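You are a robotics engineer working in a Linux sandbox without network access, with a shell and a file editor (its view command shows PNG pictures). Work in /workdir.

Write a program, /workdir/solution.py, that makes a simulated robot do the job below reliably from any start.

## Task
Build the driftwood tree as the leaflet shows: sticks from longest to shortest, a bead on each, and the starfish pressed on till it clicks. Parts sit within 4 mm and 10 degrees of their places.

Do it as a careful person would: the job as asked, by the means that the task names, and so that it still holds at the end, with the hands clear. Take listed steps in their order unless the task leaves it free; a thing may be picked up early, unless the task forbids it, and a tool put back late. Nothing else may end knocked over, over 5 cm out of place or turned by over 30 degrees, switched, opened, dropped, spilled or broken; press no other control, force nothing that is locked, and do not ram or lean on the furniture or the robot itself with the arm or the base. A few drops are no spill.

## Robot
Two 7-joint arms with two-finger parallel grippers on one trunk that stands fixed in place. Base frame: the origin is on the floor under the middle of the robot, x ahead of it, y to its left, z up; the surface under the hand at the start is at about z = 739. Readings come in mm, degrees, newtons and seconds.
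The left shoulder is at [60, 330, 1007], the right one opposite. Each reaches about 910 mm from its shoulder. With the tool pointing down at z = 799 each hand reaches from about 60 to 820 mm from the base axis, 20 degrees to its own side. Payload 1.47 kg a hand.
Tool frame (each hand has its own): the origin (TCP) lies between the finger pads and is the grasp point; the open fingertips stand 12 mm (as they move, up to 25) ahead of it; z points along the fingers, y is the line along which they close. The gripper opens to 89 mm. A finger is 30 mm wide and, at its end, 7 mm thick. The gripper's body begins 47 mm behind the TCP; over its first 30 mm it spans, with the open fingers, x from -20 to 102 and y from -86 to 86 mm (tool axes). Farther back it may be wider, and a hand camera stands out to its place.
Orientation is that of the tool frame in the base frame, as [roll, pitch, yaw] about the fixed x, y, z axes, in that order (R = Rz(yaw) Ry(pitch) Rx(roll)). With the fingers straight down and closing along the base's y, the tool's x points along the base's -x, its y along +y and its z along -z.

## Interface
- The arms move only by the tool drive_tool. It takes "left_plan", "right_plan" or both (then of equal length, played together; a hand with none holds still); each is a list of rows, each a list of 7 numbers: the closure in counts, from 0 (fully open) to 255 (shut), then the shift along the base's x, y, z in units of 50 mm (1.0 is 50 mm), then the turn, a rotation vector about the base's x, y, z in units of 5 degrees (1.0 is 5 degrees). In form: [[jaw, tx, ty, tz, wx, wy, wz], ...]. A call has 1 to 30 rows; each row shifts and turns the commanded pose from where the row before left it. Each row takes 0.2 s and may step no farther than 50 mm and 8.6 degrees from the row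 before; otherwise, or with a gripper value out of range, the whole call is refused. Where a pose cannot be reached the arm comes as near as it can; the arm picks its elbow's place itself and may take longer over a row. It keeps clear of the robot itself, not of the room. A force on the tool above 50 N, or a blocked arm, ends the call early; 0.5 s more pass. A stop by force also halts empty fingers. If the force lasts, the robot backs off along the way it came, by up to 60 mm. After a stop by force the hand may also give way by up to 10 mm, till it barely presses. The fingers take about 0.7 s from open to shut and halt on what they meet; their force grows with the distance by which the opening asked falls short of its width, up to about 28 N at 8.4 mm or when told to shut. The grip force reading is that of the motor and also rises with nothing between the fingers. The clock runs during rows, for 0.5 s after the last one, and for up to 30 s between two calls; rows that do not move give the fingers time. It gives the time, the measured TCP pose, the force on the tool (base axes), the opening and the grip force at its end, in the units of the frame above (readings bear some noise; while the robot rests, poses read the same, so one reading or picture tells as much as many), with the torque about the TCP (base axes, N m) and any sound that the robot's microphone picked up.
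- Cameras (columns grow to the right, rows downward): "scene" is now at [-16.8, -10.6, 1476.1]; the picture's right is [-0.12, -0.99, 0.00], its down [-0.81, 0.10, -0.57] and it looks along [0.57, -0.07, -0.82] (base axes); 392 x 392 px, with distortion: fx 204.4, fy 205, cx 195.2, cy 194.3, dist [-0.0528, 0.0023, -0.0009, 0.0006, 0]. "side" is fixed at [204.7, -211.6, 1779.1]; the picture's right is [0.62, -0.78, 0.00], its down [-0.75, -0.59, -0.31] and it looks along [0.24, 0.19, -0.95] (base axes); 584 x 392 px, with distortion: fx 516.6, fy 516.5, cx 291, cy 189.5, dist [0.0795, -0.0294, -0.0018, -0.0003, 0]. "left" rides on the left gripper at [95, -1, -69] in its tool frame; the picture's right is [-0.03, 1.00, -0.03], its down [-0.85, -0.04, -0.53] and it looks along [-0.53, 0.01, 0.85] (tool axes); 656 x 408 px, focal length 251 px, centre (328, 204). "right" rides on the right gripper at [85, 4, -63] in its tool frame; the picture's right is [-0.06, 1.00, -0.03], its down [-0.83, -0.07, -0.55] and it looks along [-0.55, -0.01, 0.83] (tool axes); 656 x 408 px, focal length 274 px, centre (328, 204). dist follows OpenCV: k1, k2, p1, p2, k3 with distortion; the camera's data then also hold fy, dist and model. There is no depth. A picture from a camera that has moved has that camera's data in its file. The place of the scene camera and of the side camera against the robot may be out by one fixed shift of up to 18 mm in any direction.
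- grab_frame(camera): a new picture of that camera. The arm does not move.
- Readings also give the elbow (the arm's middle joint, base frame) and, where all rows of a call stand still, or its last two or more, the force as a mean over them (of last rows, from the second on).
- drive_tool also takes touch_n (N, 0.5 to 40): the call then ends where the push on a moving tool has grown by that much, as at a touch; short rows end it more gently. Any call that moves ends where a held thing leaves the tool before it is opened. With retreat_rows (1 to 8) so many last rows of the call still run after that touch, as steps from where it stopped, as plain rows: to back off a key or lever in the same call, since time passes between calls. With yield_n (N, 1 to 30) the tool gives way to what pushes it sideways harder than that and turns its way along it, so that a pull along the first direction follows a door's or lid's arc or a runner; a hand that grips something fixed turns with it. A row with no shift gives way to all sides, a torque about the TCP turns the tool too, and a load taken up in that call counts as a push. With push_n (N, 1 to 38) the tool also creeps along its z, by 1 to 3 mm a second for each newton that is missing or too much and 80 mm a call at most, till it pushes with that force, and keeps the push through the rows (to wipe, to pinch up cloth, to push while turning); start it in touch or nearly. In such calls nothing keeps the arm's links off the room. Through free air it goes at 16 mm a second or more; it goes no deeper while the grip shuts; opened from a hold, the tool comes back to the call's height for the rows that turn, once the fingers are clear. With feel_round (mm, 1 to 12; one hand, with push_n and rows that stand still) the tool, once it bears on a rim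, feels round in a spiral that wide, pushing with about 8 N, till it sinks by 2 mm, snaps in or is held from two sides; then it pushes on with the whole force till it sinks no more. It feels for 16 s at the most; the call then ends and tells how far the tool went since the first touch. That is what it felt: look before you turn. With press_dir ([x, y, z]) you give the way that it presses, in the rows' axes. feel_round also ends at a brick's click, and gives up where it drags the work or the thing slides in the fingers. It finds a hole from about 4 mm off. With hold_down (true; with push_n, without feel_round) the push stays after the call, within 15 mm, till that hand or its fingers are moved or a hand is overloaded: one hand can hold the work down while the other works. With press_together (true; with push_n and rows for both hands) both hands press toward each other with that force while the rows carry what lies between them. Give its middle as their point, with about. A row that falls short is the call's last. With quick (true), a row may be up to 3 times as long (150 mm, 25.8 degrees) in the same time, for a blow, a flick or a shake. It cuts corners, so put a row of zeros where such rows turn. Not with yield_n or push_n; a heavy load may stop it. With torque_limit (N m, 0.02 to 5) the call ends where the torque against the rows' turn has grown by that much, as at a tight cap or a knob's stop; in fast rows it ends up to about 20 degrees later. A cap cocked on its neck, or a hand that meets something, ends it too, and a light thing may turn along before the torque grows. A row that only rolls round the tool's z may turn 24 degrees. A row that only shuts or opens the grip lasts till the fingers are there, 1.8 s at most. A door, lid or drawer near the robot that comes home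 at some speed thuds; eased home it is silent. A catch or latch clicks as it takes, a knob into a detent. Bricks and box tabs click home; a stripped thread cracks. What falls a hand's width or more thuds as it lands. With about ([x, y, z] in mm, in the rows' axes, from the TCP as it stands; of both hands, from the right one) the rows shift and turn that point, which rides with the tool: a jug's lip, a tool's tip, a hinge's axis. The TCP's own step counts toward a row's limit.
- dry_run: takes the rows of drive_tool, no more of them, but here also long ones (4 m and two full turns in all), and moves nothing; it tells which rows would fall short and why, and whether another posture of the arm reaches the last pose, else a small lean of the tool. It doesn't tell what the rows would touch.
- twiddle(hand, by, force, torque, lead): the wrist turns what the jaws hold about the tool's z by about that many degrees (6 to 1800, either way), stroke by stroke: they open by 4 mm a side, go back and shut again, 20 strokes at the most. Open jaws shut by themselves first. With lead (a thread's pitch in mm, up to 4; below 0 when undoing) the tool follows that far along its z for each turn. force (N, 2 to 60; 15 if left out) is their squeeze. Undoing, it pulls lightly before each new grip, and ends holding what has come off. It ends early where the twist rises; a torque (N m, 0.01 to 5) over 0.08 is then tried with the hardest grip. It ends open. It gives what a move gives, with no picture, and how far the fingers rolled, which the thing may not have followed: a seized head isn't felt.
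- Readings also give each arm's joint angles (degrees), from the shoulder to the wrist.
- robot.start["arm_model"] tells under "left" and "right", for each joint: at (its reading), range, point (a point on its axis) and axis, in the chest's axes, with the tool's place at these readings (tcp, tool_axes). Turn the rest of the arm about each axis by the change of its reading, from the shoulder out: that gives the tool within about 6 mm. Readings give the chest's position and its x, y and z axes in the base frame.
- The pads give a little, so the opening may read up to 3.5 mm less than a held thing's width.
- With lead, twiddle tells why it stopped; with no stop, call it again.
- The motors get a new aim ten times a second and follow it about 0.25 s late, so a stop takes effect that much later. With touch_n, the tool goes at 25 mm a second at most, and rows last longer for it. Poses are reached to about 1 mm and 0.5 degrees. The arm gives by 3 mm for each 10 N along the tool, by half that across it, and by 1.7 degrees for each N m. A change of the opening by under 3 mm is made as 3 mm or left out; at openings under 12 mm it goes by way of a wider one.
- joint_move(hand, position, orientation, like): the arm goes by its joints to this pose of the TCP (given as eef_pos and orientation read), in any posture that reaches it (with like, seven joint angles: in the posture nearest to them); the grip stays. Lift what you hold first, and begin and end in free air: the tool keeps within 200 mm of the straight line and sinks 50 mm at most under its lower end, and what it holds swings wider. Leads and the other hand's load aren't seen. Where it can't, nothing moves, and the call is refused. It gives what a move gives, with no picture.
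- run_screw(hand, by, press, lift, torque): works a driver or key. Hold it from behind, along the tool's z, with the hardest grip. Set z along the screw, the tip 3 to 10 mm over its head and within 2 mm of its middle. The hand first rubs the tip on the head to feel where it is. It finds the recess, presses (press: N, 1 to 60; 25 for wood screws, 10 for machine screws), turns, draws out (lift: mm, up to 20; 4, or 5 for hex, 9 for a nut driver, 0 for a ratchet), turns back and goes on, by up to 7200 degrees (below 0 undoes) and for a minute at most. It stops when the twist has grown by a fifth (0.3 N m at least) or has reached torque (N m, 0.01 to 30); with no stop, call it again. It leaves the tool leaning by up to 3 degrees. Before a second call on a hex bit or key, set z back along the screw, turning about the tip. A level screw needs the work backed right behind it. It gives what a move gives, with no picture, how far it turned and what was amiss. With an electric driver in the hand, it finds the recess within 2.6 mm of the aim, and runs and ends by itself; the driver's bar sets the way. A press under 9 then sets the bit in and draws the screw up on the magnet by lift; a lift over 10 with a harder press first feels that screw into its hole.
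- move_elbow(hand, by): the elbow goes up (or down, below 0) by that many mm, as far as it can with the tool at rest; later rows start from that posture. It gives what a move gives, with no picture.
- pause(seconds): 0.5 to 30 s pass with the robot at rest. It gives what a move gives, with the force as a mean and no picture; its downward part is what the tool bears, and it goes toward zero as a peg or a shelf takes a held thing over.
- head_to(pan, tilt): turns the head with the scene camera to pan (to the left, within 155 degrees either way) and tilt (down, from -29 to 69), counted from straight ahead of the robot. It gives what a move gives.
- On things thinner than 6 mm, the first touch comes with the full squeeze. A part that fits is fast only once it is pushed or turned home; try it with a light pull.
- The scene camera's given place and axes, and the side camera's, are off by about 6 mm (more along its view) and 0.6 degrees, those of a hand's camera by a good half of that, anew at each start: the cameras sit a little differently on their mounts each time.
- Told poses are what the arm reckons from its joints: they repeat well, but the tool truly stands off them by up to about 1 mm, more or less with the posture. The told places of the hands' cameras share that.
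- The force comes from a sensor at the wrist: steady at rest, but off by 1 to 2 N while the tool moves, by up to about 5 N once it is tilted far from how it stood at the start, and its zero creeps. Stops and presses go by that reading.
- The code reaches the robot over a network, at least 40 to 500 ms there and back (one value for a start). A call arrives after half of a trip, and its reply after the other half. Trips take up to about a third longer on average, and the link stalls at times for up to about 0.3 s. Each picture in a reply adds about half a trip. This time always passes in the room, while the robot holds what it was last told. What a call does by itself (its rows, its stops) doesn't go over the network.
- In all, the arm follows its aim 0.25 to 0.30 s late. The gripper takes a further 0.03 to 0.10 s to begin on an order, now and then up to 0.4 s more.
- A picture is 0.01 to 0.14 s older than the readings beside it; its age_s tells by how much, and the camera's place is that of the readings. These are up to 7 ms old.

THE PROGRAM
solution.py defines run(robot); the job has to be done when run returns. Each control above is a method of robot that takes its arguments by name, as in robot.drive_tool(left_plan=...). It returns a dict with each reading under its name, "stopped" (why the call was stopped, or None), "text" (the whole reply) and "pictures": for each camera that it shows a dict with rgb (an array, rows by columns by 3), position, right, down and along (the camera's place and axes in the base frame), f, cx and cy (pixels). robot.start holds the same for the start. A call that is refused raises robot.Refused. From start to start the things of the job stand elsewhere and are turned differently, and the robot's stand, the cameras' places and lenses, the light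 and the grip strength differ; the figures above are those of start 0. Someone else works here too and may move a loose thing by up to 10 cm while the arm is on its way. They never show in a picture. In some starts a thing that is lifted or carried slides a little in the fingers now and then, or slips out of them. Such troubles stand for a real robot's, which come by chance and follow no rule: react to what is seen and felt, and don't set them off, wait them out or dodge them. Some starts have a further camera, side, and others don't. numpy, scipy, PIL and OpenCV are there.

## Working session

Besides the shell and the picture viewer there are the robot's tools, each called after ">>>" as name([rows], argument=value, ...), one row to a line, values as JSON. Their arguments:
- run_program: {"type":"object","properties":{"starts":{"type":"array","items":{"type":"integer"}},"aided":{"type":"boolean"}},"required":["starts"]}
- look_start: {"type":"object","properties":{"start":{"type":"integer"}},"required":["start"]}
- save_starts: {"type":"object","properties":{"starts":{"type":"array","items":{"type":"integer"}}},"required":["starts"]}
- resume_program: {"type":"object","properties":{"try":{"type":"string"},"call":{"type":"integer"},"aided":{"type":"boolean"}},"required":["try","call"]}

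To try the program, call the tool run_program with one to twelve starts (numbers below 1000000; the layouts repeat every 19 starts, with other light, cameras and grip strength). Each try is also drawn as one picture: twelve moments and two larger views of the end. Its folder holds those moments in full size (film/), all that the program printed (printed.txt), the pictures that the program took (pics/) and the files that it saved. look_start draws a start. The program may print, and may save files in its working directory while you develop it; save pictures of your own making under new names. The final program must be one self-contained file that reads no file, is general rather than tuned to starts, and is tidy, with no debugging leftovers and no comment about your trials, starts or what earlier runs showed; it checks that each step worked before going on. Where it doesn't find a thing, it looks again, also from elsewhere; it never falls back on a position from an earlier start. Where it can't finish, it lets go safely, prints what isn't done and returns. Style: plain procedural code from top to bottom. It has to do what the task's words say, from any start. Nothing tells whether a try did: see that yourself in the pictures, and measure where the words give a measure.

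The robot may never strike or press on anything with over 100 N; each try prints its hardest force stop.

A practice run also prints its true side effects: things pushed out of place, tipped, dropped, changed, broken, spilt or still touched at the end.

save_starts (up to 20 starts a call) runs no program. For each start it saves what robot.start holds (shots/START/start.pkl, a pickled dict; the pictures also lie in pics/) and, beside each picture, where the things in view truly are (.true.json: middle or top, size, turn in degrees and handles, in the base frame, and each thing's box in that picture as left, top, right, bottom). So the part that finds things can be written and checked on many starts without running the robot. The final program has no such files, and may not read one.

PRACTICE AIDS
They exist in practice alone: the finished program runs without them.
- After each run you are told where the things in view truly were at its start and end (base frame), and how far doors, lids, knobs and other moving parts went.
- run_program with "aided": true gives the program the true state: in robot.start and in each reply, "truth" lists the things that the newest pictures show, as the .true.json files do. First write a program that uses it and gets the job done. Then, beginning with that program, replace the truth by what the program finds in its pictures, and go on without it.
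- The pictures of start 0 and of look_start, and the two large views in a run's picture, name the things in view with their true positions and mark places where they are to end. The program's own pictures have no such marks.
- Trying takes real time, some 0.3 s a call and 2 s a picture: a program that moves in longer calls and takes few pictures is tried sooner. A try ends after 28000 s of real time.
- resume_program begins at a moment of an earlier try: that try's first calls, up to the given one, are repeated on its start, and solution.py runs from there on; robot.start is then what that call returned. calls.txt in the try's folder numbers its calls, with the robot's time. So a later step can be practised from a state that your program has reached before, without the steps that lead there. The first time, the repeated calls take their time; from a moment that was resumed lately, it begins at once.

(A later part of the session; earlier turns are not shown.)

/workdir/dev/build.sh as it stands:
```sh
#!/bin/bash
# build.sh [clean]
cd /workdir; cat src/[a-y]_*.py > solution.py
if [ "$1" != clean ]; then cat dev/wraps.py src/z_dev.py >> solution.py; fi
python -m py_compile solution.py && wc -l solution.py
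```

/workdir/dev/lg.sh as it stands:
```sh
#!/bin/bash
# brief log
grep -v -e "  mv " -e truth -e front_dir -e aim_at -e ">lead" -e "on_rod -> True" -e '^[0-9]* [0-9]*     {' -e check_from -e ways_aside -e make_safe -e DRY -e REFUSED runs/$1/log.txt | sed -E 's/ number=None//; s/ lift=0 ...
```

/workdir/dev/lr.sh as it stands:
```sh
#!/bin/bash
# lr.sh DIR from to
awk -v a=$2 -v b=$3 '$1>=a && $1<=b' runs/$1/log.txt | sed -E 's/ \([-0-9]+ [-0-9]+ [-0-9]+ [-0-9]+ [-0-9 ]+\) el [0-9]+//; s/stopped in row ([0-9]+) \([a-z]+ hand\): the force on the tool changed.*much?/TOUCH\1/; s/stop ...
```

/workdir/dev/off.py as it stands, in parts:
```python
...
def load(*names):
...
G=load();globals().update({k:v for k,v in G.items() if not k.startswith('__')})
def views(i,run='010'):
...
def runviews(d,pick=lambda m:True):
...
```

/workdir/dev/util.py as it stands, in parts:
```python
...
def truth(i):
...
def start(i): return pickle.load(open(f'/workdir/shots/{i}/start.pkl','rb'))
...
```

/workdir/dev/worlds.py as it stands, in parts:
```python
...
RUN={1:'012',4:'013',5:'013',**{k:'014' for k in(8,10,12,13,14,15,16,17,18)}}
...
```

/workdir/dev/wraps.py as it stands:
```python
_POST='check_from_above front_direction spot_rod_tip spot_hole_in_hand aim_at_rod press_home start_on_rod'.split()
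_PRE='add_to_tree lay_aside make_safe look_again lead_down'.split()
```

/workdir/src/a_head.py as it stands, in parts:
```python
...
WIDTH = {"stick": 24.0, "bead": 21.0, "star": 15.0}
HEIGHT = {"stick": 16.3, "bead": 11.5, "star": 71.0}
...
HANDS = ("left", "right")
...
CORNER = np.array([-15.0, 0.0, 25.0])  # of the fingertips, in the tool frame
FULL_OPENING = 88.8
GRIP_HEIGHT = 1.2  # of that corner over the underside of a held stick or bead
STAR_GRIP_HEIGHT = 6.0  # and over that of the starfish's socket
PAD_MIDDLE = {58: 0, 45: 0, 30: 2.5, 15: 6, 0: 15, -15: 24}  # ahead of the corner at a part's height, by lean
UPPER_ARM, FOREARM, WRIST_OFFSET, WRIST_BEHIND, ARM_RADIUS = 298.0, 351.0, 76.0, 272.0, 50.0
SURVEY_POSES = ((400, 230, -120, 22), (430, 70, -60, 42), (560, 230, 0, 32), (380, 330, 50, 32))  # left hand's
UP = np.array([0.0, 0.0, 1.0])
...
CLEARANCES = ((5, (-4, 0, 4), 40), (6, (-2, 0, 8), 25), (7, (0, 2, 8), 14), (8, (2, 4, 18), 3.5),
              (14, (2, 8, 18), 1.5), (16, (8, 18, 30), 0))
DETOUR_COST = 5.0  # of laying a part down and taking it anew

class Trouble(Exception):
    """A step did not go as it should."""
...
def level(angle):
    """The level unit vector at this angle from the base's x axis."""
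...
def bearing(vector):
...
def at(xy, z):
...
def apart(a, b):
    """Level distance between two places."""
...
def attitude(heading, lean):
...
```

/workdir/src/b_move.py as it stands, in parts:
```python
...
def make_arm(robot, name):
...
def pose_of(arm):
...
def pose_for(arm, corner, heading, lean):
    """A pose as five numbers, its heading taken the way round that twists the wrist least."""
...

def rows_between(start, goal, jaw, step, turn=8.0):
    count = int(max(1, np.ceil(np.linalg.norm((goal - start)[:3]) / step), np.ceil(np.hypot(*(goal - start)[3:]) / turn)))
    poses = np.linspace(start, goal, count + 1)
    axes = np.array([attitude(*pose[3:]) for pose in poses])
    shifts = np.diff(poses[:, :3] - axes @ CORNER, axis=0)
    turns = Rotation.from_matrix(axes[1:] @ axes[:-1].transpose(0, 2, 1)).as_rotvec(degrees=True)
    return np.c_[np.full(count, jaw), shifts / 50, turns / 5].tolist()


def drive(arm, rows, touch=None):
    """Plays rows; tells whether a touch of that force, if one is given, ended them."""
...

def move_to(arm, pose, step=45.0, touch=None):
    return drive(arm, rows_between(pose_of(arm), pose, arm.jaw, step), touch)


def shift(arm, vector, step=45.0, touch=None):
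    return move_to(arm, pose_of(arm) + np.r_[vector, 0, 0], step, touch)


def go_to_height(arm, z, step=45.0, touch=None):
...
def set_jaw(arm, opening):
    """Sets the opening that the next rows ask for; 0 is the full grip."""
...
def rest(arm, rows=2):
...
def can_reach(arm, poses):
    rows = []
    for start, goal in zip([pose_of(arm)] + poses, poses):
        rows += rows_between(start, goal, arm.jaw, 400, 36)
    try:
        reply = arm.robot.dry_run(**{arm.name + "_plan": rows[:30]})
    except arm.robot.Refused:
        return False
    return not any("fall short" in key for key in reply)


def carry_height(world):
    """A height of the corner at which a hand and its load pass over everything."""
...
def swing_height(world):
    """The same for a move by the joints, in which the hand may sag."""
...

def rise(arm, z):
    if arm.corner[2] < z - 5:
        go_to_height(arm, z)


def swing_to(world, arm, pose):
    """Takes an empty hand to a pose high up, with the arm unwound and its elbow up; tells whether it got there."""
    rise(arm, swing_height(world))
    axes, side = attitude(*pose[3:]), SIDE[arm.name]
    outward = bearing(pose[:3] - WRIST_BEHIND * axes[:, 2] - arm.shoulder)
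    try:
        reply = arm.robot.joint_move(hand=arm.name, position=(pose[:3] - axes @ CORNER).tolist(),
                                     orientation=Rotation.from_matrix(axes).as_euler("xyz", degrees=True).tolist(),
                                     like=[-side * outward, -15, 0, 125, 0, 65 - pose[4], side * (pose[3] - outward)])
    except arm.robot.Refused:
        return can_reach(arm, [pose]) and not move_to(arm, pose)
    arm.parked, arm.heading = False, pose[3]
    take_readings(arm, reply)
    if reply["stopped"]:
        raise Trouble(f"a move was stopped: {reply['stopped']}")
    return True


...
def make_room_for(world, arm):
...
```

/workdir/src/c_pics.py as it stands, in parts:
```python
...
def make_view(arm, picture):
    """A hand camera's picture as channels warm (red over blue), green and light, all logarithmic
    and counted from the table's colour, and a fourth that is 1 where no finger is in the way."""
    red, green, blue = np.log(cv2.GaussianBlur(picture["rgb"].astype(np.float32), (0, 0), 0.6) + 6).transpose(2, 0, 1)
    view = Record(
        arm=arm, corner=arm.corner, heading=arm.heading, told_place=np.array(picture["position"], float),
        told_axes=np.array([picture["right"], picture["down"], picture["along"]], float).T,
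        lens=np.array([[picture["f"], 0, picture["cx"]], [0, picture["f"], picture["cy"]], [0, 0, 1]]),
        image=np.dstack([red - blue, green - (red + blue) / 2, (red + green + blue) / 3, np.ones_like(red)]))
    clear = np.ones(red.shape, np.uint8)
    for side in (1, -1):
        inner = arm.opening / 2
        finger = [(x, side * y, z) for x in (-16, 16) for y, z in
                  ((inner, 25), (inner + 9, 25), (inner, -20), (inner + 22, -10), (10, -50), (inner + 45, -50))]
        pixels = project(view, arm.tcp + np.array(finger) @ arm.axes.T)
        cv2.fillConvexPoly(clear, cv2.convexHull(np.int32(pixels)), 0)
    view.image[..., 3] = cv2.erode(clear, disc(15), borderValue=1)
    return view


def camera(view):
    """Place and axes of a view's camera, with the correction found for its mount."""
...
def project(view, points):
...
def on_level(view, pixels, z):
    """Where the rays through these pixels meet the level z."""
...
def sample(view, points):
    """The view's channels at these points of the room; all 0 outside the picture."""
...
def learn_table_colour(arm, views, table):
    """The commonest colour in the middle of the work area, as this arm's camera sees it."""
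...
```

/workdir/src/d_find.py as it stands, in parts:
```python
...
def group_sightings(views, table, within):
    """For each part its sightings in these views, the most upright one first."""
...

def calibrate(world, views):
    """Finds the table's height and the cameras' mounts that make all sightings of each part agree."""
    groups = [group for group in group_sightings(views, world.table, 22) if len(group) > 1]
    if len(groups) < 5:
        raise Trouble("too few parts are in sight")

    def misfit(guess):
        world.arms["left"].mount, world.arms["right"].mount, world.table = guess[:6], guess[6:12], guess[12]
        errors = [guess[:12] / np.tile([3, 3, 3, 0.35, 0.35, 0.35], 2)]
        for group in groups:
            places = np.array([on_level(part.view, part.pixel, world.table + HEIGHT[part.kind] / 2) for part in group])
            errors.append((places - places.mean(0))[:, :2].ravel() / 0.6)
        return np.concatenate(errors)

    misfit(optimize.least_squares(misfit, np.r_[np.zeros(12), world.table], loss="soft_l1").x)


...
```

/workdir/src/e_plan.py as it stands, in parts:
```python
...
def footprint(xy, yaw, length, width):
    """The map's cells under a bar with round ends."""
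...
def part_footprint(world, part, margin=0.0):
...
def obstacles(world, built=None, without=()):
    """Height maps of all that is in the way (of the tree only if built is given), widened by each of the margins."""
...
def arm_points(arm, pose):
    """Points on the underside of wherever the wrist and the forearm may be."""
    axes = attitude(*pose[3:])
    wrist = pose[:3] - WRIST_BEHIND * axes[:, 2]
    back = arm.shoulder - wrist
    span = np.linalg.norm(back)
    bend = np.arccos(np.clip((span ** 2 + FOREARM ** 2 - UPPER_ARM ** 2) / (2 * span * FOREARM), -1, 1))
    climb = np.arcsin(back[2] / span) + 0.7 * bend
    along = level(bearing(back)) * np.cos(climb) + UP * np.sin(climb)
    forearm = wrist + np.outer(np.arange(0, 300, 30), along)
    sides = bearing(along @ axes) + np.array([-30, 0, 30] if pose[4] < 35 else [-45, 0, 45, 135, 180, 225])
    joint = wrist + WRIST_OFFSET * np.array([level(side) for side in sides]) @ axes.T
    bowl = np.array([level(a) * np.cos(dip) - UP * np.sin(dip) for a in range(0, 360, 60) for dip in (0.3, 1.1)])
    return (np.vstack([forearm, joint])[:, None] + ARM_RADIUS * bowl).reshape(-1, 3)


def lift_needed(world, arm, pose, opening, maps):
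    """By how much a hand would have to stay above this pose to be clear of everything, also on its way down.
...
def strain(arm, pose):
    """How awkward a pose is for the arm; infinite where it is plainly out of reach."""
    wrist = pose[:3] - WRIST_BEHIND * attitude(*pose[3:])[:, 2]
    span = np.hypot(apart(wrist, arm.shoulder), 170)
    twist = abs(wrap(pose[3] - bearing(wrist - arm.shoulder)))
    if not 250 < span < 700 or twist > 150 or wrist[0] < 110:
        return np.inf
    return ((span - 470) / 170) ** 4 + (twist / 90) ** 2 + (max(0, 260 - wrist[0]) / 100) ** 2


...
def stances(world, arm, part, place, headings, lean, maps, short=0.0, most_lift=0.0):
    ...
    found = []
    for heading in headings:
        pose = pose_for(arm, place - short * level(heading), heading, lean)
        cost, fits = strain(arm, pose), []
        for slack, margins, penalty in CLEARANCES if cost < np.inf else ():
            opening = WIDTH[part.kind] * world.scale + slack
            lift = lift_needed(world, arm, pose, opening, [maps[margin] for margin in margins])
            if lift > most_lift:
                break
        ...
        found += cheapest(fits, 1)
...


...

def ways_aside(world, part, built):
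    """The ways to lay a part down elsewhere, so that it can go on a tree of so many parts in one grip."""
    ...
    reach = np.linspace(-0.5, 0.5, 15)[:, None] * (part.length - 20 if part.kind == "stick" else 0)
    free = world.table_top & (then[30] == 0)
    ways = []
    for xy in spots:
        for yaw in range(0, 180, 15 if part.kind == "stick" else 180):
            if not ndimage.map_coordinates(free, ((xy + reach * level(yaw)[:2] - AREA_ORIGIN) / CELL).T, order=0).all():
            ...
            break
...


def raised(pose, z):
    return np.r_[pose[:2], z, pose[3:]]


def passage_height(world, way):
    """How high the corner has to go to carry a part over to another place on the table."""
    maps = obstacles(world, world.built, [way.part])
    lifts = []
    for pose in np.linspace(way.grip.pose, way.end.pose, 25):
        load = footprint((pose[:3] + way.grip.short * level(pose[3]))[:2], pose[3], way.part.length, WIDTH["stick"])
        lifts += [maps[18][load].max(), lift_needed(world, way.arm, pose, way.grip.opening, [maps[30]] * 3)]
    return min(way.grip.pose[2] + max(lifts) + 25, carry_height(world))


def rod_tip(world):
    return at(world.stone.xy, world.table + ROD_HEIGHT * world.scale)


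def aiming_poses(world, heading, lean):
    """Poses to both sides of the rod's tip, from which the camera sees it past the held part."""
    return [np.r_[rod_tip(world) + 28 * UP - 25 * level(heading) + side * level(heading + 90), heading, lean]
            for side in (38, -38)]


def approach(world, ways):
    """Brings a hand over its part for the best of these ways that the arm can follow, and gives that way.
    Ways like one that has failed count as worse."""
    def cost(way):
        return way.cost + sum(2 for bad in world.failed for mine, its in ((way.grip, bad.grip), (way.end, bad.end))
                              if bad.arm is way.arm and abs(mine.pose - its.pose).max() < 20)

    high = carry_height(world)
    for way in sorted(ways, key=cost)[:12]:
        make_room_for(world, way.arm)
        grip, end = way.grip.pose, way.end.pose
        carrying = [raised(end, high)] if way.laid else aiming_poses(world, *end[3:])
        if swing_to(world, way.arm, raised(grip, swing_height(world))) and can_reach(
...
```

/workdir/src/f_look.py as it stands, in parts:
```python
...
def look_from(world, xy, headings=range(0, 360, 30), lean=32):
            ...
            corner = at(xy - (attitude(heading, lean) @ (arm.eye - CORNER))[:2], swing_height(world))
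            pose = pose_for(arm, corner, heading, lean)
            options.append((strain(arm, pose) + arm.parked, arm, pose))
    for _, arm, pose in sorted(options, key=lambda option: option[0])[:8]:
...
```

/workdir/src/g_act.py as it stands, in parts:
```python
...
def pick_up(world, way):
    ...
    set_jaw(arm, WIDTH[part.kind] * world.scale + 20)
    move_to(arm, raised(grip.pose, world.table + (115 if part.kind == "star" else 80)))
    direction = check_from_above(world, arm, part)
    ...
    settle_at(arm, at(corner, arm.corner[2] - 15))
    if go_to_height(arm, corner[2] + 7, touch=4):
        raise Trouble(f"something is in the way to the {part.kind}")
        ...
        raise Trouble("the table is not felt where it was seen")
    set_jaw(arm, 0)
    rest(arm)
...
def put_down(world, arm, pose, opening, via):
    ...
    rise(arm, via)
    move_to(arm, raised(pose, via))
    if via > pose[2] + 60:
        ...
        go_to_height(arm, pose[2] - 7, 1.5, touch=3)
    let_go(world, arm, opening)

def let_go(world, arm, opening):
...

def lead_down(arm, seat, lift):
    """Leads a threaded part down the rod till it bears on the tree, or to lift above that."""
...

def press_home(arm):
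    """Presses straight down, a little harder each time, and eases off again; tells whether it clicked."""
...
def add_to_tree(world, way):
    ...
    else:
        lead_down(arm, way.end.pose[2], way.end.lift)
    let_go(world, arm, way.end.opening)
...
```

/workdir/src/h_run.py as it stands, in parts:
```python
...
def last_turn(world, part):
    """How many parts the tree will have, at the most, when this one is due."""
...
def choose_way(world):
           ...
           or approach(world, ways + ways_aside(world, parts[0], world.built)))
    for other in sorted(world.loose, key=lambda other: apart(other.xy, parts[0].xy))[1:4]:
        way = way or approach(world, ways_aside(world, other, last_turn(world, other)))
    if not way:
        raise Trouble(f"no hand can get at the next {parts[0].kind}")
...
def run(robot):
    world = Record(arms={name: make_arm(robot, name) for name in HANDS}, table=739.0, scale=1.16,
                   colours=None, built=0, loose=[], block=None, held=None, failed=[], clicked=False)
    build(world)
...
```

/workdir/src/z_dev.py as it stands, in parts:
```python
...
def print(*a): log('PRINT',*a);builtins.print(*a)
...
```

View /workdir/view/a.png

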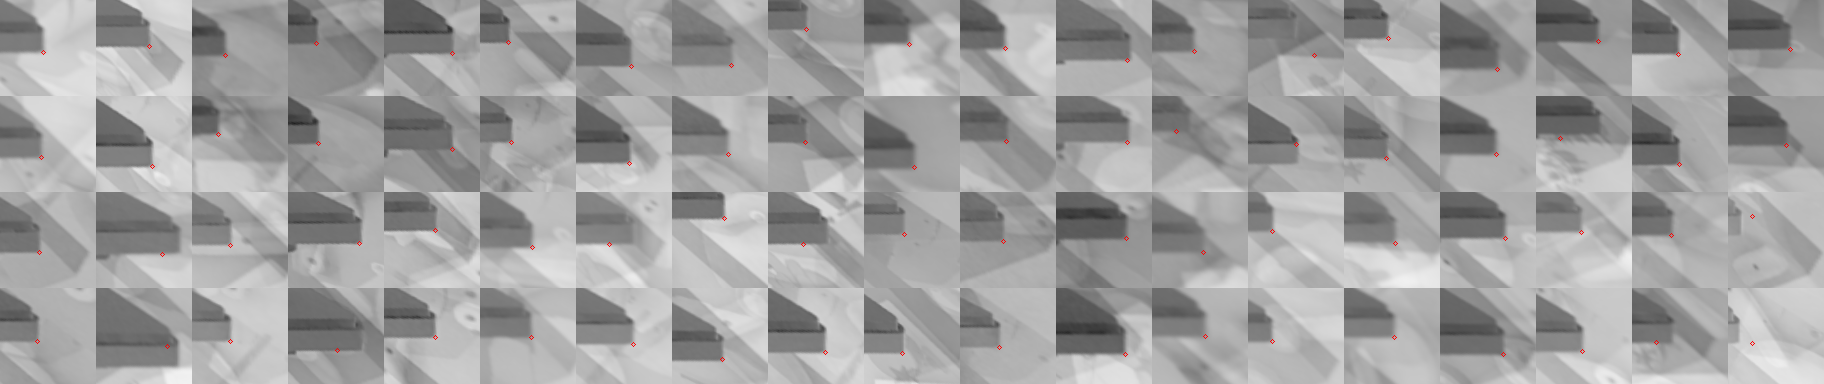

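```bash
cd /workdir && python - <<'EOF'
p='src/d_find.py';s=open(p).read()
s=s.replace('''def calibrate(world, views):
    """Finds the table's height and the cameras' mounts that make all sightings of each part agree."""
''','''def spot_fingertips(views):
    """The pixels at which one camera's views show the outer corners of the open fingertips."""
    step, reach, leg = 0.25, 14, 6
    across, along = np.mgrid[-leg:leg + step:step, -leg:leg + step:step]
    edges = [np.sign(a) * (abs(a) < 1.6) * (b < 0) for a, b in ((across, along), (along, across))]
    across, along = np.mgrid[-reach - leg:reach + leg:step, -reach - leg:reach + leg:step]
    pixels = []
    for tip in FINGERTIPS:
        points = tip + np.dstack([0 * along, np.sign(tip[1]) * across, along])
        light = np.mean([sample(view, view.tcp + points @ view.axes.T)[..., 2] for view in views], 0)
        scores = np.prod([ndimage.correlate(light, edge).clip(0) for edge in edges], 0)
        pixels.append(project(views[0], views[0].tcp + views[0].axes @ points.reshape(-1, 3)[scores.argmax()]))
    return np.array(pixels)


def calibrate(world, views):
    """Finds the table's height and the cameras' mounts that make all sightings of each part agree
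    and that put the fingertips where the pictures show them."""
    per_arm = [[view for view in views if view.arm is arm] for arm in world.arms.values()]
    tips = [(own[0], spot_fingertips(own)) for own in per_arm if own]
''')
s=s.replace('''        for group in groups:
            places''','''        for view, pixels in tips:
            errors.append((project(view, view.tcp + FINGERTIPS @ view.axes.T) - pixels).ravel() / TIPW)
        for group in groups:
            places''')
open(p,'w').write(s)
p='src/a_head.py';s=open(p).read()
s=s.replace("FULL_OPENING =","FINGERTIPS = np.array([[15.0, 52.0, 12.0], [15.0, -52.0, 12.0]])  # their outer corners on the camera's side, when open\nTIPW=0.7\nFULL_OPENING =")
open(p,'w').write(s)
p='src/c_pics.py';s=open(p).read()
s=s.replace('''        arm=arm, corner=arm.corner, heading=arm.heading, told_place=np.array(picture["position"], float),
''','''        arm=arm, tcp=arm.tcp, axes=arm.axes, corner=arm.corner, heading=arm.heading,
        told_place=np.array(picture["position"], float),
''')
open(p,'w').write(s)
EOF
cat > dev/cal.py <<'EOF'
import sys;sys.path.insert(0,'/workdir/dev')
from off import *
from worlds import RUN
D=[]
for i in range(19):
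    class R: start=start(i)
    w=Record(arms={h:make_arm(R,h) for h in HANDS},table=739.)
    V=(runviews(f'{RUN[i]}_start{i}') if i in RUN else views(i)[1])[:8]
    for v in V: v.arm=w.arms[v.arm.name]
    for a in w.arms.values(): learn_table_colour(a,[v for v in V if v.arm is a],w.table)
    D.append((w,V,group_sightings(V,739,22),{h:spot_fingertips([v for v in V if v.arm.name==h]) for h in HANDS},truth(i)))
def trial(W,tip=None):
    G['TIPW']=W
    if tip is not None: G['FINGERTIPS']=np.array([tip,np.array(tip)*[1,-1,1]],float)
    E=[];T=[];Q=[];M=[]
    for w,V,g,tips,tr in D:
        G['group_sightings']=lambda *a:g;G['spot_fingertips']=lambda o:tips[o[0].arm.name];w.table=739.
        calibrate(w,V);T.append(w.table-[t for t in tr if 'base' in t['name']][0]['foot_top_z'][0])
        for gr in g:
            p=on_level(gr[0].view,gr[0].pixel,w.table+6)
            if gr[0].kind=='bead':E.append(min(apart(p,t['centre']) for t in tr))
        for h in HANDS:
            v=[v for v in V if v.arm.name==h][0];place,axes=camera(v);M.append(v.arm.mount)
            rays=np.insert(tips[h],2,1.,axis=-1)@np.linalg.inv(v.lens).T@axes.T@v.axes;o=(place-v.tcp)@v.axes
            Q.append((o+rays*((G['FINGERTIPS'][0,0]-o[0])/rays[:,:1]))[:,1:].ravel())
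    E=np.array(E);E=E[E<8]
    print(W,tip,'table %.1f+-%.1f'%(np.mean(T),np.std(T)),'xy %.2f max %.1f'%(E.mean(),E.max()),np.mean(Q,0).round(1),np.std(Q,0).round(1),np.abs(Q-np.mean(Q,0)).max().round(1),'mount',np.mean(M,0).round(2),np.std(M,0).round(2))
trial(1e3);trial(.7);trial(.7,(15,52,11));trial(.7,(15,51.5,12));trial(.35,(15,52,12))
EOF
python dev/cal.py
```

```text
1000.0 None table 1.7+-1.1 xy 0.95 max 2.4 [ 52.6   8.3 -51.3   8.4] [1.9 4.4 1.1 4.4] 16.2 mount [ 1.36  1.38 -1.37 -0.04  0.05  0.04] [2.04 2.25 3.54 0.18 0.16 0.26]
0.7 None table 0.0+-0.8 xy 0.91 max 2.2 [ 52.4  10.6 -52.1  10.8] [1.5 4.2 0.5 4.2] 15.5 mount [ 0.78 -0.31  0.16 -0.23  0.11  0.04] [1.87 2.31 3.3  0.18 0.18 0.26]
0.7 (15, 52, 11) table 0.8+-0.8 xy 0.92 max 2.2 [ 52.4   9.7 -52.    9.8] [1.5 4.2 0.5 4.2] 15.5 mount [ 0.77  0.33 -0.6  -0.16  0.11  0.04] [1.88 2.31 3.29 0.18 0.18 0.26]
0.7 (15, 51.5, 12) table -0.8+-0.8 xy 0.91 max 2.4 [ 52.1  10.6 -51.7  10.8] [1.6 4.2 0.5 4.2] 15.4 mount [ 0.79 -0.12  0.95 -0.21  0.11  0.04] [1.87 2.29 3.29 0.18 0.18 0.26]
0.35 (15, 52, 12) table -0.3+-0.9 xy 0.92 max 2.3 [ 52.3  10.7 -52.   10.8] [1.2 4.2 0.3 4.2] 15.5 mount [ 0.7  -0.3   0.41 -0.23  0.12  0.05] [1.96 2.3  3.26 0.18 0.2  0.26]
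```

```bash
cd /workdir && python - <<'EOF'
p='src/d_find.py';s=open(p).read()
s=s.replace("    step, reach, leg = 0.25, 14, 6","    step, reach, leg = 0.25, 12, 6")
s=s.replace("edges = [np.sign(a) * (abs(a) < 1.6) * (b < 0) for a, b in ((across, along), (along, across))]","edges = [np.sign(a) * (abs(a) < 1.6) * (b < 0) for a, b in ((across, along), (along, across + 3))]")
open(p,'w').write(s)
EOF
sed -i 's/^trial(1e3).*/trial(1e3);trial(.7);trial(.7,(15,52,11));trial(.7,(15,52,11.5))/' dev/cal.py; python dev/cal.py
```

```text
1000.0 None table 1.7+-1.1 xy 0.95 max 2.4 [ 52.1   9.6 -51.3   9.2] [1.1 1.  1.4 2.8] 16.2 mount [ 1.36  1.38 -1.37 -0.04  0.05  0.04] [2.04 2.25 3.54 0.18 0.16 0.26]
0.7 None table 0.2+-0.9 xy 0.91 max 2.1 [ 52.   11.8 -52.1  11.5] [0.5 0.4 0.8 2.6] 15.8 mount [ 0.84 -0.29 -0.05 -0.22  0.1   0.04] [1.87 2.32 3.36 0.18 0.19 0.26]
0.7 (15, 52, 11) table 1.1+-0.9 xy 0.92 max 2.2 [ 52.   10.9 -52.   10.5] [0.5 0.4 0.8 2.6] 15.7 mount [ 0.83  0.37 -0.83 -0.15  0.1   0.04] [1.88 2.32 3.35 0.18 0.18 0.26]
0.7 (15, 52, 11.5) table 0.7+-0.9 xy 0.91 max 2.1 [ 52.   11.4 -52.1  11. ] [0.5 0.4 0.8 2.6] 15.7 mount [ 0.84  0.04 -0.44 -0.19  0.1   0.04] [1.87 2.32 3.35 0.18 0.19 0.26]
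```

```bash
cd /workdir && python - <<'EOF'
p='src/d_find.py';s=open(p).read()
s=s.replace('''    misfit(optimize.least_squares(misfit, np.r_[np.zeros(12), world.table], loss="soft_l1").x)''','''    rough = optimize.least_squares(misfit, np.r_[np.zeros(12), world.table], loss="soft_l1").x
    misfit(optimize.least_squares(misfit, rough, loss="cauchy").x)''')
open(p,'w').write(s)
p='src/c_pics.py';s=open(p).read()
s=s.replace('picture["cx"]], [0, picture["f"], picture["cy"]]','picture["cx"] - 0.5], [0, picture["f"], picture["cy"] - 0.5]')
open(p,'w').write(s)
EOF
sed -i 's/^trial(1e3).*/trial(1e3);trial(.7,(15,51.7,11));trial(.7,(15,51.5,10.5))/' dev/cal.py; python dev/cal.py
```

```text
1000.0 None table 1.7+-1.0 xy 0.94 max 2.4 [ 51.8  10.4 -52.2  10. ] [1.1 1.  1.3 2.7] 15.7 mount [ 0.61  0.72 -1.3  -0.02  0.04  0.04] [2.04 2.23 3.53 0.19 0.16 0.26]
0.7 (15, 51.7, 11) table 0.9+-0.8 xy 0.91 max 2.1 [ 51.7  10.9 -52.   10.5] [0.7 0.4 1.2 2.6] 15.9 mount [ 0.67  0.42 -0.51 -0.05  0.03  0.04] [1.88 2.33 3.38 0.18 0.18 0.26]
0.7 (15, 51.5, 10.5) table 1.0+-0.8 xy 0.91 max 2.1 [ 51.5  10.4 -51.9  10.1] [0.7 0.4 1.2 2.6] 15.8 mount [ 0.67  0.83 -0.57 -0.    0.03  0.04] [1.89 2.33 3.37 0.18 0.18 0.26]
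```

```bash
cd /workdir && for n in 115 244 375 526; do dev/lr.sh 016_start5 $n $((n+5)) 100| grep mv; echo; done; grep hole_in runs/016_start5/log.txt | awk '{printf "%s %s %s; ",$5,$6,$7}'
```

```text
115 181 mv l [545.1 32.0 1036.0] -78 F (-0.4 -0.1 -0.4) w 26.5 
116 184 mv l [544.9 30.8 1020.2] -78 F (1.2 -2.6 0.6) w 26.5 
117 194 mv l [544.7 30.8 803.8] -78 F (0.4 -2.6 0.8) w 26.5 
118 195 mv l [545.1 31.0 799.2] -78 F (0.1 -0.9 -0.6) w 26.5 TOUCH5 
119 197 mv l [544.1 30.9 799.4] -78 F (-0.2 -0.2 0.1) w 43.2 
120 198 mv l [544.0 31.4 819.7] -78 F (-0.3 0.1 0.1) w 43.2 

244 415 mv r [543.7 26.2 1036.7] 83 F (-1.0 1.5 0.3) w 26.5 
245 418 mv r [544.5 27.5 1018.0] 83 F (1.1 3.7 1.5) w 26.5 
246 424 mv r [544.8 27.8 868.7] 83 F (2.0 4.1 2.0) w 26.5 
247 426 mv r [544.8 27.7 864.9] 83 F (2.8 4.9 -0.8) w 26.5 TOUCH4 
248 428 mv r [544.8 27.8 864.5] 83 F (-0.9 1.4 0.7) w 43.2 
249 429 mv r [543.7 26.5 886.3] 83 F (-0.9 1.5 0.6) w 43.2 

375 640 mv l [545.4 27.4 1039.0] -99 F (-0.7 -0.1 -0.2) w 26.8 
376 644 mv l [545.5 27.5 1023.1] -99 F (-1.3 0.5 2.3) w 26.8 
377 648 mv l [545.3 27.6 929.9] -99 F (-0.7 0.8 0.3) w 26.8 
378 649 mv l [545.1 27.7 929.4] -99 F (-0.7 0.5 -0.5) w 26.8 TOUCH3 
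379 650 mv l [545.3 27.7 929.6] -99 F (-1.0 -0.1 -0.2) w 43.5 
380 652 mv l [545.2 27.2 949.6] -99 F (-0.8 -0.4 -0.2) w 43.5 

526 863 mv l [545.1 27.5 1037.9] -75 F (-1.2 -0.3 0.1) w 27.2 
527 866 mv l [545.1 27.9 1020.8] -75 F (-0.9 -0.3 0.1) w 27.2 
528 868 mv l [545.5 27.6 994.6] -75 F (-0.4 1.8 -0.2) w 27.2 
529 870 mv l [545.5 27.9 989.8] -75 F (-1.0 2.2 -0.7) w 27.2 TOUCH6 
530 871 mv l [545.3 26.8 989.8] -75 F (-1.0 -0.4 0.1) w 43.5 
531 872 mv l [545.1 27.2 1010.2] -75 F (-0.9 -0.4 -0.1) w 43.5 

([1.8, -0.2] 0.71); ([2.2, -1.2] 0.7); ([1.2, -0.6] 0.67); ([2.6, 0.0] 0.46); ([5.0, -1.8] 0.61); ([1.6, -0.6] 0.76); ([2.6, -0.2] 0.64); ([1.4, -1.0] 0.71); ([-1.8, -1.2] 0.66); ([-2.8, -0.8] 0.51); ([-0.6, -0.2] 0.62); ([-0.2, -0.8] 0.74); ([-1.6, -0.2] 0.66); ([0.0, 0.8] 0.7); 
```

```bash
cd /workdir && cat > dev/inhand.py <<'EOF'
import sys;sys.path.insert(0,'/workdir/dev')
from off import *
for d in sys.argv[1:]:
    M=[m for m in pickle.load(open(f'runs/{d}/views.pkl','rb')) if m['by']=='aim_at_rod'][1::2];o=[]
    for m in M:
        c=m['tcp']+m['axes']@CORNER;t=min(m['truth'],key=lambda t:np.linalg.norm(t['centre']-c));e=t['centre']-c
        o.append('%d%s a%.1f l%.1f z%.1f T%d'%(m['n'],m['held'][0],e@level(m['heading']),e@level(m['heading']+90),e[2]-HEIGHT[m['held']]*m['scale']/2,t['tilt']))
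    print(d,' | '.join(o))
EOF
python dev/inhand.py 016_start5 016_start12; grep "^118 " runs/016_start5/log.txt | cut -c1-250;  dev/lr.sh 016_start5 138 142 100| grep mv; dev/lr.sh 016_start5 163 167 100| grep mv; dev/lr.sh 016_start12 118 125 100| grep -e mv -e lead
```

```text
016_start5 112s a2.3 l-0.1 z-0.8 T0 | 136b a2.4 l-0.9 z-0.7 T0 | 161s a1.5 l-1.1 z-2.2 T4 | 184b a1.5 l0.9 z-0.3 T0 | 239s a0.4 l0.1 z-2.2 T4 | 266b a2.2 l-0.6 z-0.5 T0 | 322s a2.1 l0.4 z-2.6 T4 | 346b a0.8 l-1.7 z-0.5 T0 | 373s a-0.4 l-0.7 z-0.4 T0 | 397b a-0.9 l-1.2 z-0.6 T0 | 438s a1.0 l-0.3 z-0.4 T0 | 482b a-0.2 l-1.0 z-2.5 T0 | 524s a-0.4 l0.2 z-0.5 T0 | 548b a0.9 l0.4 z0.2 T0 | 574s a-2.4 l-0.3 z-10.5 T0
016_start12 64s a-1.1 l-0.9 z-4.5 T3 | 87b a1.0 l0.1 z-0.5 T0 | 114s a1.9 l-0.7 z-3.3 T4 | 143b a-0.0 l0.0 z-0.8 T0
118 195     mv l [545.1, 31.0, 799.2] -78 F (0.1 -0.9 -0.6) w 26.5 (129 -68 -112 130 -33 3 -55) el 1095 stopped in row 5 (left hand): the force on the tool changed by as much 
138 227 mv l [543.3 30.9 1036.7] -30 F (-0.3 -0.2 0.0) w 24.8 
139 230 mv l [543.4 30.7 1018.3] -30 F (0.0 -0.7 -0.1) w 24.8 
140 239 mv l [543.4 30.7 823.2] -30 F (-0.3 -0.4 0.0) w 24.8 
141 242 mv l [543.3 30.4 809.4] -30 F (-0.4 -0.2 0.3) w 24.8 TOUCH11 
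142 243 mv l [543.3 30.4 809.4] -30 F (-0.5 -0.3 0.0) w 39.5 
163 274 mv l [544.3 30.9 1035.8] -56 F (-0.4 -0.4 -0.3) w 26.0 
164 278 mv l [544.8 30.7 1019.4] -56 F (-0.5 -0.4 -0.3) w 26.0 
165 286 mv l [544.8 30.7 835.9] -56 F (-0.7 -0.2 -0.5) w 26.0 
166 288 mv l [544.8 30.7 824.3] -56 F (-0.8 -0.3 0.5) w 26.0 TOUCH11 
167 290 mv l [544.6 30.7 824.4] -56 F (-0.5 -0.2 -0.2) w 44.0 
118 240 mv r [522.7 -59.7 995.0] 90 F (0.1 0.0 -0.3) w 24.4 TOUCH10 
119 241 mv r [522.4 -59.8 1001.0] 89 F (0.0 -0.3 -0.9) w 24.4 
120 242 mv r [522.6 -59.0 1002.1] 90 F (0.2 -0.3 -1.1) w 24.4 
121 243 mv r [522.8 -57.7 1002.0] 90 F (0.0 -0.5 -1.1) w 24.4 
122 247 mv r [523.1 -57.7 985.4] 89 F (2.1 1.4 0.2) w 24.4 
122 247 >lead_down right 804.4 0.0
123 255 mv r [524.3 -57.6 812.6] 89 F (2.5 0.4 0.8) w 24.4 
124 256 mv r [524.4 -57.6 811.0] 89 F (3.5 1.3 -1.8) w 24.4 TOUCH3 
125 258 mv r [523.4 -57.5 811.8] 89 F (0.0 -0.5 -0.8) w 41.2 
```

```bash
cd /workdir && python - <<'EOF'
def edit(p,*pairs):
    s=open('src/'+p).read()
    for a,b in zip(pairs[::2],pairs[1::2]):
        if isinstance(a,tuple):
            i=s.index(a[0]);j=s.index(a[1],i) if a[1] else len(s);s=s[:i]+b+s[j:]
        else:
            assert s.count(a)==1,(p,a,s.count(a));s=s.replace(a,b)
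    open('src/'+p,'w').write(s)
import inspect
open('dev/ed.py','w').write('''def edit(p,*pairs):
    s=open('/workdir/src/'+p).read()
    for a,b in zip(pairs[::2],pairs[1::2]):
        if isinstance(a,tuple):
            i=s.index(a[0]);j=s.index(a[1],i) if a[1] else len(s);s=s[:i]+b+s[j:]
        else:
            assert s.count(a)==1,(p,a,s.count(a));s=s.replace(a,b)
    open('/workdir/src/'+p,'w').write(s)
''')
edit('a_head.py','[[15.0, 52.0, 12.0], [15.0, -52.0, 12.0]]','[[15.0, 51.8, 11.4], [15.0, -51.8, 11.4]]','TIPW=0.7\n','',
 'SURVEY_POSES =','REACH = 615.0  # from the shoulder to the wrist, with some to spare\nSURVEY_POSES =')
edit('d_find.py','/ TIPW','/ 0.7')
edit('b_move.py',
('def move_to(','def shift('),'''def rows_along(arm, poses, step=45.0, turn=8.0):
    return [row for start, goal in zip([pose_of(arm)] + poses, poses) for row in rows_between(start, goal, arm.jaw, step, turn)]


def move_to(arm, pose, step=45.0, touch=None):
    return drive(arm, rows_along(arm, [pose], step), touch)


''',
'def rows_between(start, goal, jaw, step, turn=8.0)','def rows_between(start, goal, jaw, step, turn)',
'''    rows = []
    for start, goal in zip([pose_of(arm)] + poses, poses):
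        rows += rows_between(start, goal, arm.jaw, 400, 36)
''','''    rows = rows_along(arm, poses, 400, 36)
''',
('def rise(','def swing_to('),'''def raised(pose, z):
    return np.r_[pose[:2], z, pose[3:]]


def wrist_of(pose):
    return pose[:3] - attitude(*pose[3:]) @ [CORNER[0], 0, WRIST_BEHIND]


def too_far(arm, pose):
    x, y, z = (arm.shoulder - wrist_of(pose)) @ attitude(*pose[3:])
    return np.hypot(np.hypot(x, y) - WRIST_OFFSET, z) > REACH


def over(arm, pose, z):
    """The pose at the height z over this one, drawn toward the shoulder as far as the arm's length demands."""
    pose = raised(pose, z)
    while too_far(arm, pose) and apart(wrist_of(pose), arm.shoulder) > 300:
        pose[:3] += 5 * level(bearing(arm.shoulder - wrist_of(pose)))
    return pose


def way_up(arm, pose, z):
    return [over(arm, pose, height) for height in np.linspace(pose[2], z, 4)[1:]]


def rise(arm, z):
    if arm.corner[2] < z - 5:
        drive(arm, rows_along(arm, way_up(arm, pose_of(arm), z)))


def come_down(arm, pose):
    """Goes at the hand's height to over a pose, and down to it."""
    drive(arm, rows_along(arm, way_up(arm, pose, arm.corner[2])[::-1] + [pose]))


''',
'outward = bearing(pose[:3] - WRIST_BEHIND * axes[:, 2] - arm.shoulder)','outward = bearing(wrist_of(pose) - arm.shoulder)')
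edit('e_plan.py',
'''    axes = attitude(*pose[3:])
    wrist = pose[:3] - WRIST_BEHIND * axes[:, 2]
''','''    axes, wrist = attitude(*pose[3:]), wrist_of(pose)
''',
'    wrist = pose[:3] - WRIST_BEHIND * attitude(*pose[3:])[:, 2]\n','    wrist = wrist_of(pose)\n',
'if not 250 < span < 700 or twist','if span < 250 or too_far(arm, pose) or twist',
'''        cost, fits = strain(arm, pose), []
        for slack, margins, penalty in CLEARANCES if cost < np.inf else ():
''','''        cost, fits = strain(arm, pose), []
        if cost == np.inf or too_far(arm, raised(pose, carry_height(world) if most_lift else pose[2] + HOVER)):
            continue
        for slack, margins, penalty in CLEARANCES:
''',
'def ways_aside(world, part, built):','def ways_aside(world, part, built, away_from=None):',
'''    free = world.table_top & (then[30] == 0)
''','''    free = world.table_top & (then[30] == 0)
    if away_from:
        free &= ~part_footprint(world, away_from, ELBOW_ROOM)
''',
('def raised(','def rod_tip('),'''def lift_along(world, way, poses, margins):
    """By how much a path would have to be raised for the hand, with the way's part in it, to clear everything."""
    maps = obstacles(world, world.built, [way.part])
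    lifts = []
    for pose in np.vstack([np.linspace(start, goal, 20) for start, goal in zip(poses, poses[1:])]):
        load = footprint((pose[:3] + way.grip.short * level(pose[3]))[:2], pose[3], way.part.length, WIDTH["stick"])
        lifts += [world.table + maps[margins[0]][load].max() - pose[2],
                  lift_needed(world, way.arm, pose, way.grip.opening, [maps[margin] for margin in margins])]
    return max(lifts)


def passage_height(world, way):
    """How high the corner has to go to carry the part over to its new place."""
    if not way.laid:
        return carry_height(world)
    return min(way.grip.pose[2] + lift_along(world, way, [way.grip.pose, way.end.pose], (30, 30, 30)) + 25, carry_height(world))


''',
('    high = carry_height(world)\n    for way in sorted',None),'''    dead_ends = []
    for _ in range(min(len(ways), 12)):
        way = min((way for way in ways if not any(way is bad for bad in dead_ends)), key=cost)
        arm, grip, end, high = way.arm, way.grip.pose, way.end.pose, passage_height(world, way)
        hover = raised(grip, grip[2] + HOVER)
        descent = way_up(arm, hover, swing_height(world))[::-1] + [hover]
        carrying = [over(arm, end, high)] if way.laid else aiming_poses(world, *end[3:])
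        if lift_along(world, way, descent, (0, 0, 4)) <= 0:
            make_room_for(world, arm)
            if swing_to(world, arm, descent[0]) and can_reach(arm, [hover, grip, over(arm, grip, high), *carrying, end]):
                return way
        dead_ends.append(way)
    return None


''',
'sum(2 for bad in world.failed for mine, its in ((way.grip, bad.grip), (way.end, bad.end))\n','sum(2 for bad in world.failed + dead_ends for mine, its in ((way.grip, bad.grip), (way.end, bad.end))\n',
'abs(mine.pose - its.pose).max() < 20','abs(mine.pose - its.pose).max() < 12')
edit('a_head.py','PAD_MIDDLE =','HOVER = 80.0  # height over its grip from which a part is looked at once more\nPAD_MIDDLE =',
'DETOUR_COST =','ELBOW_ROOM = 110.0  # parts this near to one that cannot be gripped are cleared away\nDETOUR_COST =')
edit('f_look.py','''            pose = pose_for(arm, corner, heading, lean)
            options.append((strain(arm, pose) + arm.parked, arm, pose))''','''            pose = over(arm, pose_for(arm, corner, heading, lean), corner[2])
            options.append((strain(arm, pose) + arm.parked + apart(pose, corner) / 10, arm, pose))''')
edit('g_act.py',
'    move_to(arm, raised(grip.pose, world.table + (115 if part.kind == "star" else 80)))','    come_down(arm, raised(grip.pose, grip.pose[2] + HOVER))',
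('    if go_to_height(arm, corner[2] + 7, touch=4):','    set_jaw(arm, 0)'),'''    if go_to_height(arm, corner[2] + 10, touch=5):
        raise Trouble(f"something is in the way to the {part.kind}")
    if part.kind == "star":
        go_to_height(arm, corner[2], 2, touch=4)
    elif not go_to_height(arm, corner[2] - 12, 1.5, touch=3) or arm.corner[2] > corner[2] + (6 if way.laid else 3):
        raise Trouble("the table is not felt where it was seen")
    elif arm.corner[2] < corner[2] + 2:
        shift(arm, UP * (GRIP_HEIGHT + 0.3))
''',
('    move_to(arm, raised(pose, via))','    let_go(world, arm, opening)'),'''    come_down(arm, raised(pose, min(pose[2] + 40, via)))
    if not go_to_height(arm, pose[2] + 9, touch=5):
        go_to_height(arm, pose[2] - 9, 1.5, touch=3)
''',
('def lead_down','def press_home'),'''def lead_down(world, arm, seat, lift):
    """Leads a threaded part down the rod till it bears on the tree, or to lift above that."""
    seat += world.seat_error
    for _ in range(6):
        stopped = arm.corner[2] > seat + 9 and go_to_height(arm, seat + max(lift, 7), touch=6)
        if not stopped and lift:
            return
        if not stopped and not go_to_height(arm, seat - 13, 2, touch=6):
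            raise Trouble("the part found no seat")
        if arm.corner[2] < seat + 5:
            world.seat_error += (arm.corner[2] - seat) / 2
            return
        rest(arm)
        shift(arm, UP + np.clip(at(arm.force, 0) * 0.3, -1.2, 1.2))
    raise Trouble("the part sticks on the rod")


''','lead_down(arm, way','lead_down(world, arm, way')
edit('h_run.py','''    for other in sorted(world.loose, key=lambda other: apart(other.xy, parts[0].xy))[1:4]:
        way = way or approach(world, ways_aside(world, other, last_turn(world, other)))
''','''    for other in sorted(world.loose, key=lambda other: apart(other.xy, parts[0].xy))[1:]:
        if not way and other.kind != "star" and (part_footprint(world, other) & part_footprint(world, parts[0], 0.8 * ELBOW_ROOM)).any():
            way = approach(world, ways_aside(world, other, last_turn(world, other), away_from=parts[0]))
''','clicked=False)','seat_error=0.0, clicked=False)')
EOF
dev/both.sh dev/worlds.py | tr '\n' ';' | sed 's/sightings//g'; dev/both.sh dev/plan_sim.py | grep -o -e "^[0-9]* " -e "FAIL.*" -e "[^]]* g[1-4][0-9] [^]]*]" -e "[a-z0-9]*:[0-9][0-9][^ ]*" -e "Error.*" -e ASIDE -e "LIFT[0-9]*"| tr '\n' ' ' | sed 's/ASIDE /A/g'
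```

```text
0 15  [2, 2, 3, 3] gbwgbwg;1 15  [2, 2, 3, 3] gwbgwbg;2 15  [3, 3, 3, 3] gbwgbwg;3 15  [1, 3, 3, 3] gbwgbwg;4 15  [1, 2, 2, 3] gbwgbwg;5 15  [2, 3, 3, 3] gwbgwbg;6 15  [3, 3, 3, 3] gwbgwbg;7 15  [2, 2, 2, 3] gwbgwbg;8 15  [2, 3, 3, 3] gbwgbwg;9 15  [1, 2, 2, 3] gbwgbwg;10 15  [2, 2, 4, 4] gwbgwbg;11 15  [2, 2, 3, 3] gbwgbwg;12 15  [2, 3, 4, 4] gbwgbwg;13 15  [3, 3, 3, 3] gbwgbwg;14 15  [2, 2, 3, 3] gwbgwbg;15 15  [2, 2, 3, 3] gwbgwbg;16 15  [2, 3, 3, 3] gwbgwbg;17 15  [2, 3, 3, 3] gwbgwbg;18 15  [3, 3, 3, 3] gbwgbwg;0  AA1  AA2  A3  AAA4  AAA5  A lean 30 sh 12 g15 23 1s] AA6  AAAA7  AAA8  AAA9  AAA10  AAA11  AAAAA12  AAA lean 30 sh 2 g27 34 0s] 13  A14  AA15  AAAA16  AAAA17  AAA18  A lean 30 sh 2 g26 32 4s] 
```

```bash
cd /workdir && dev/build.sh
```

```text
1408 solution.py
```

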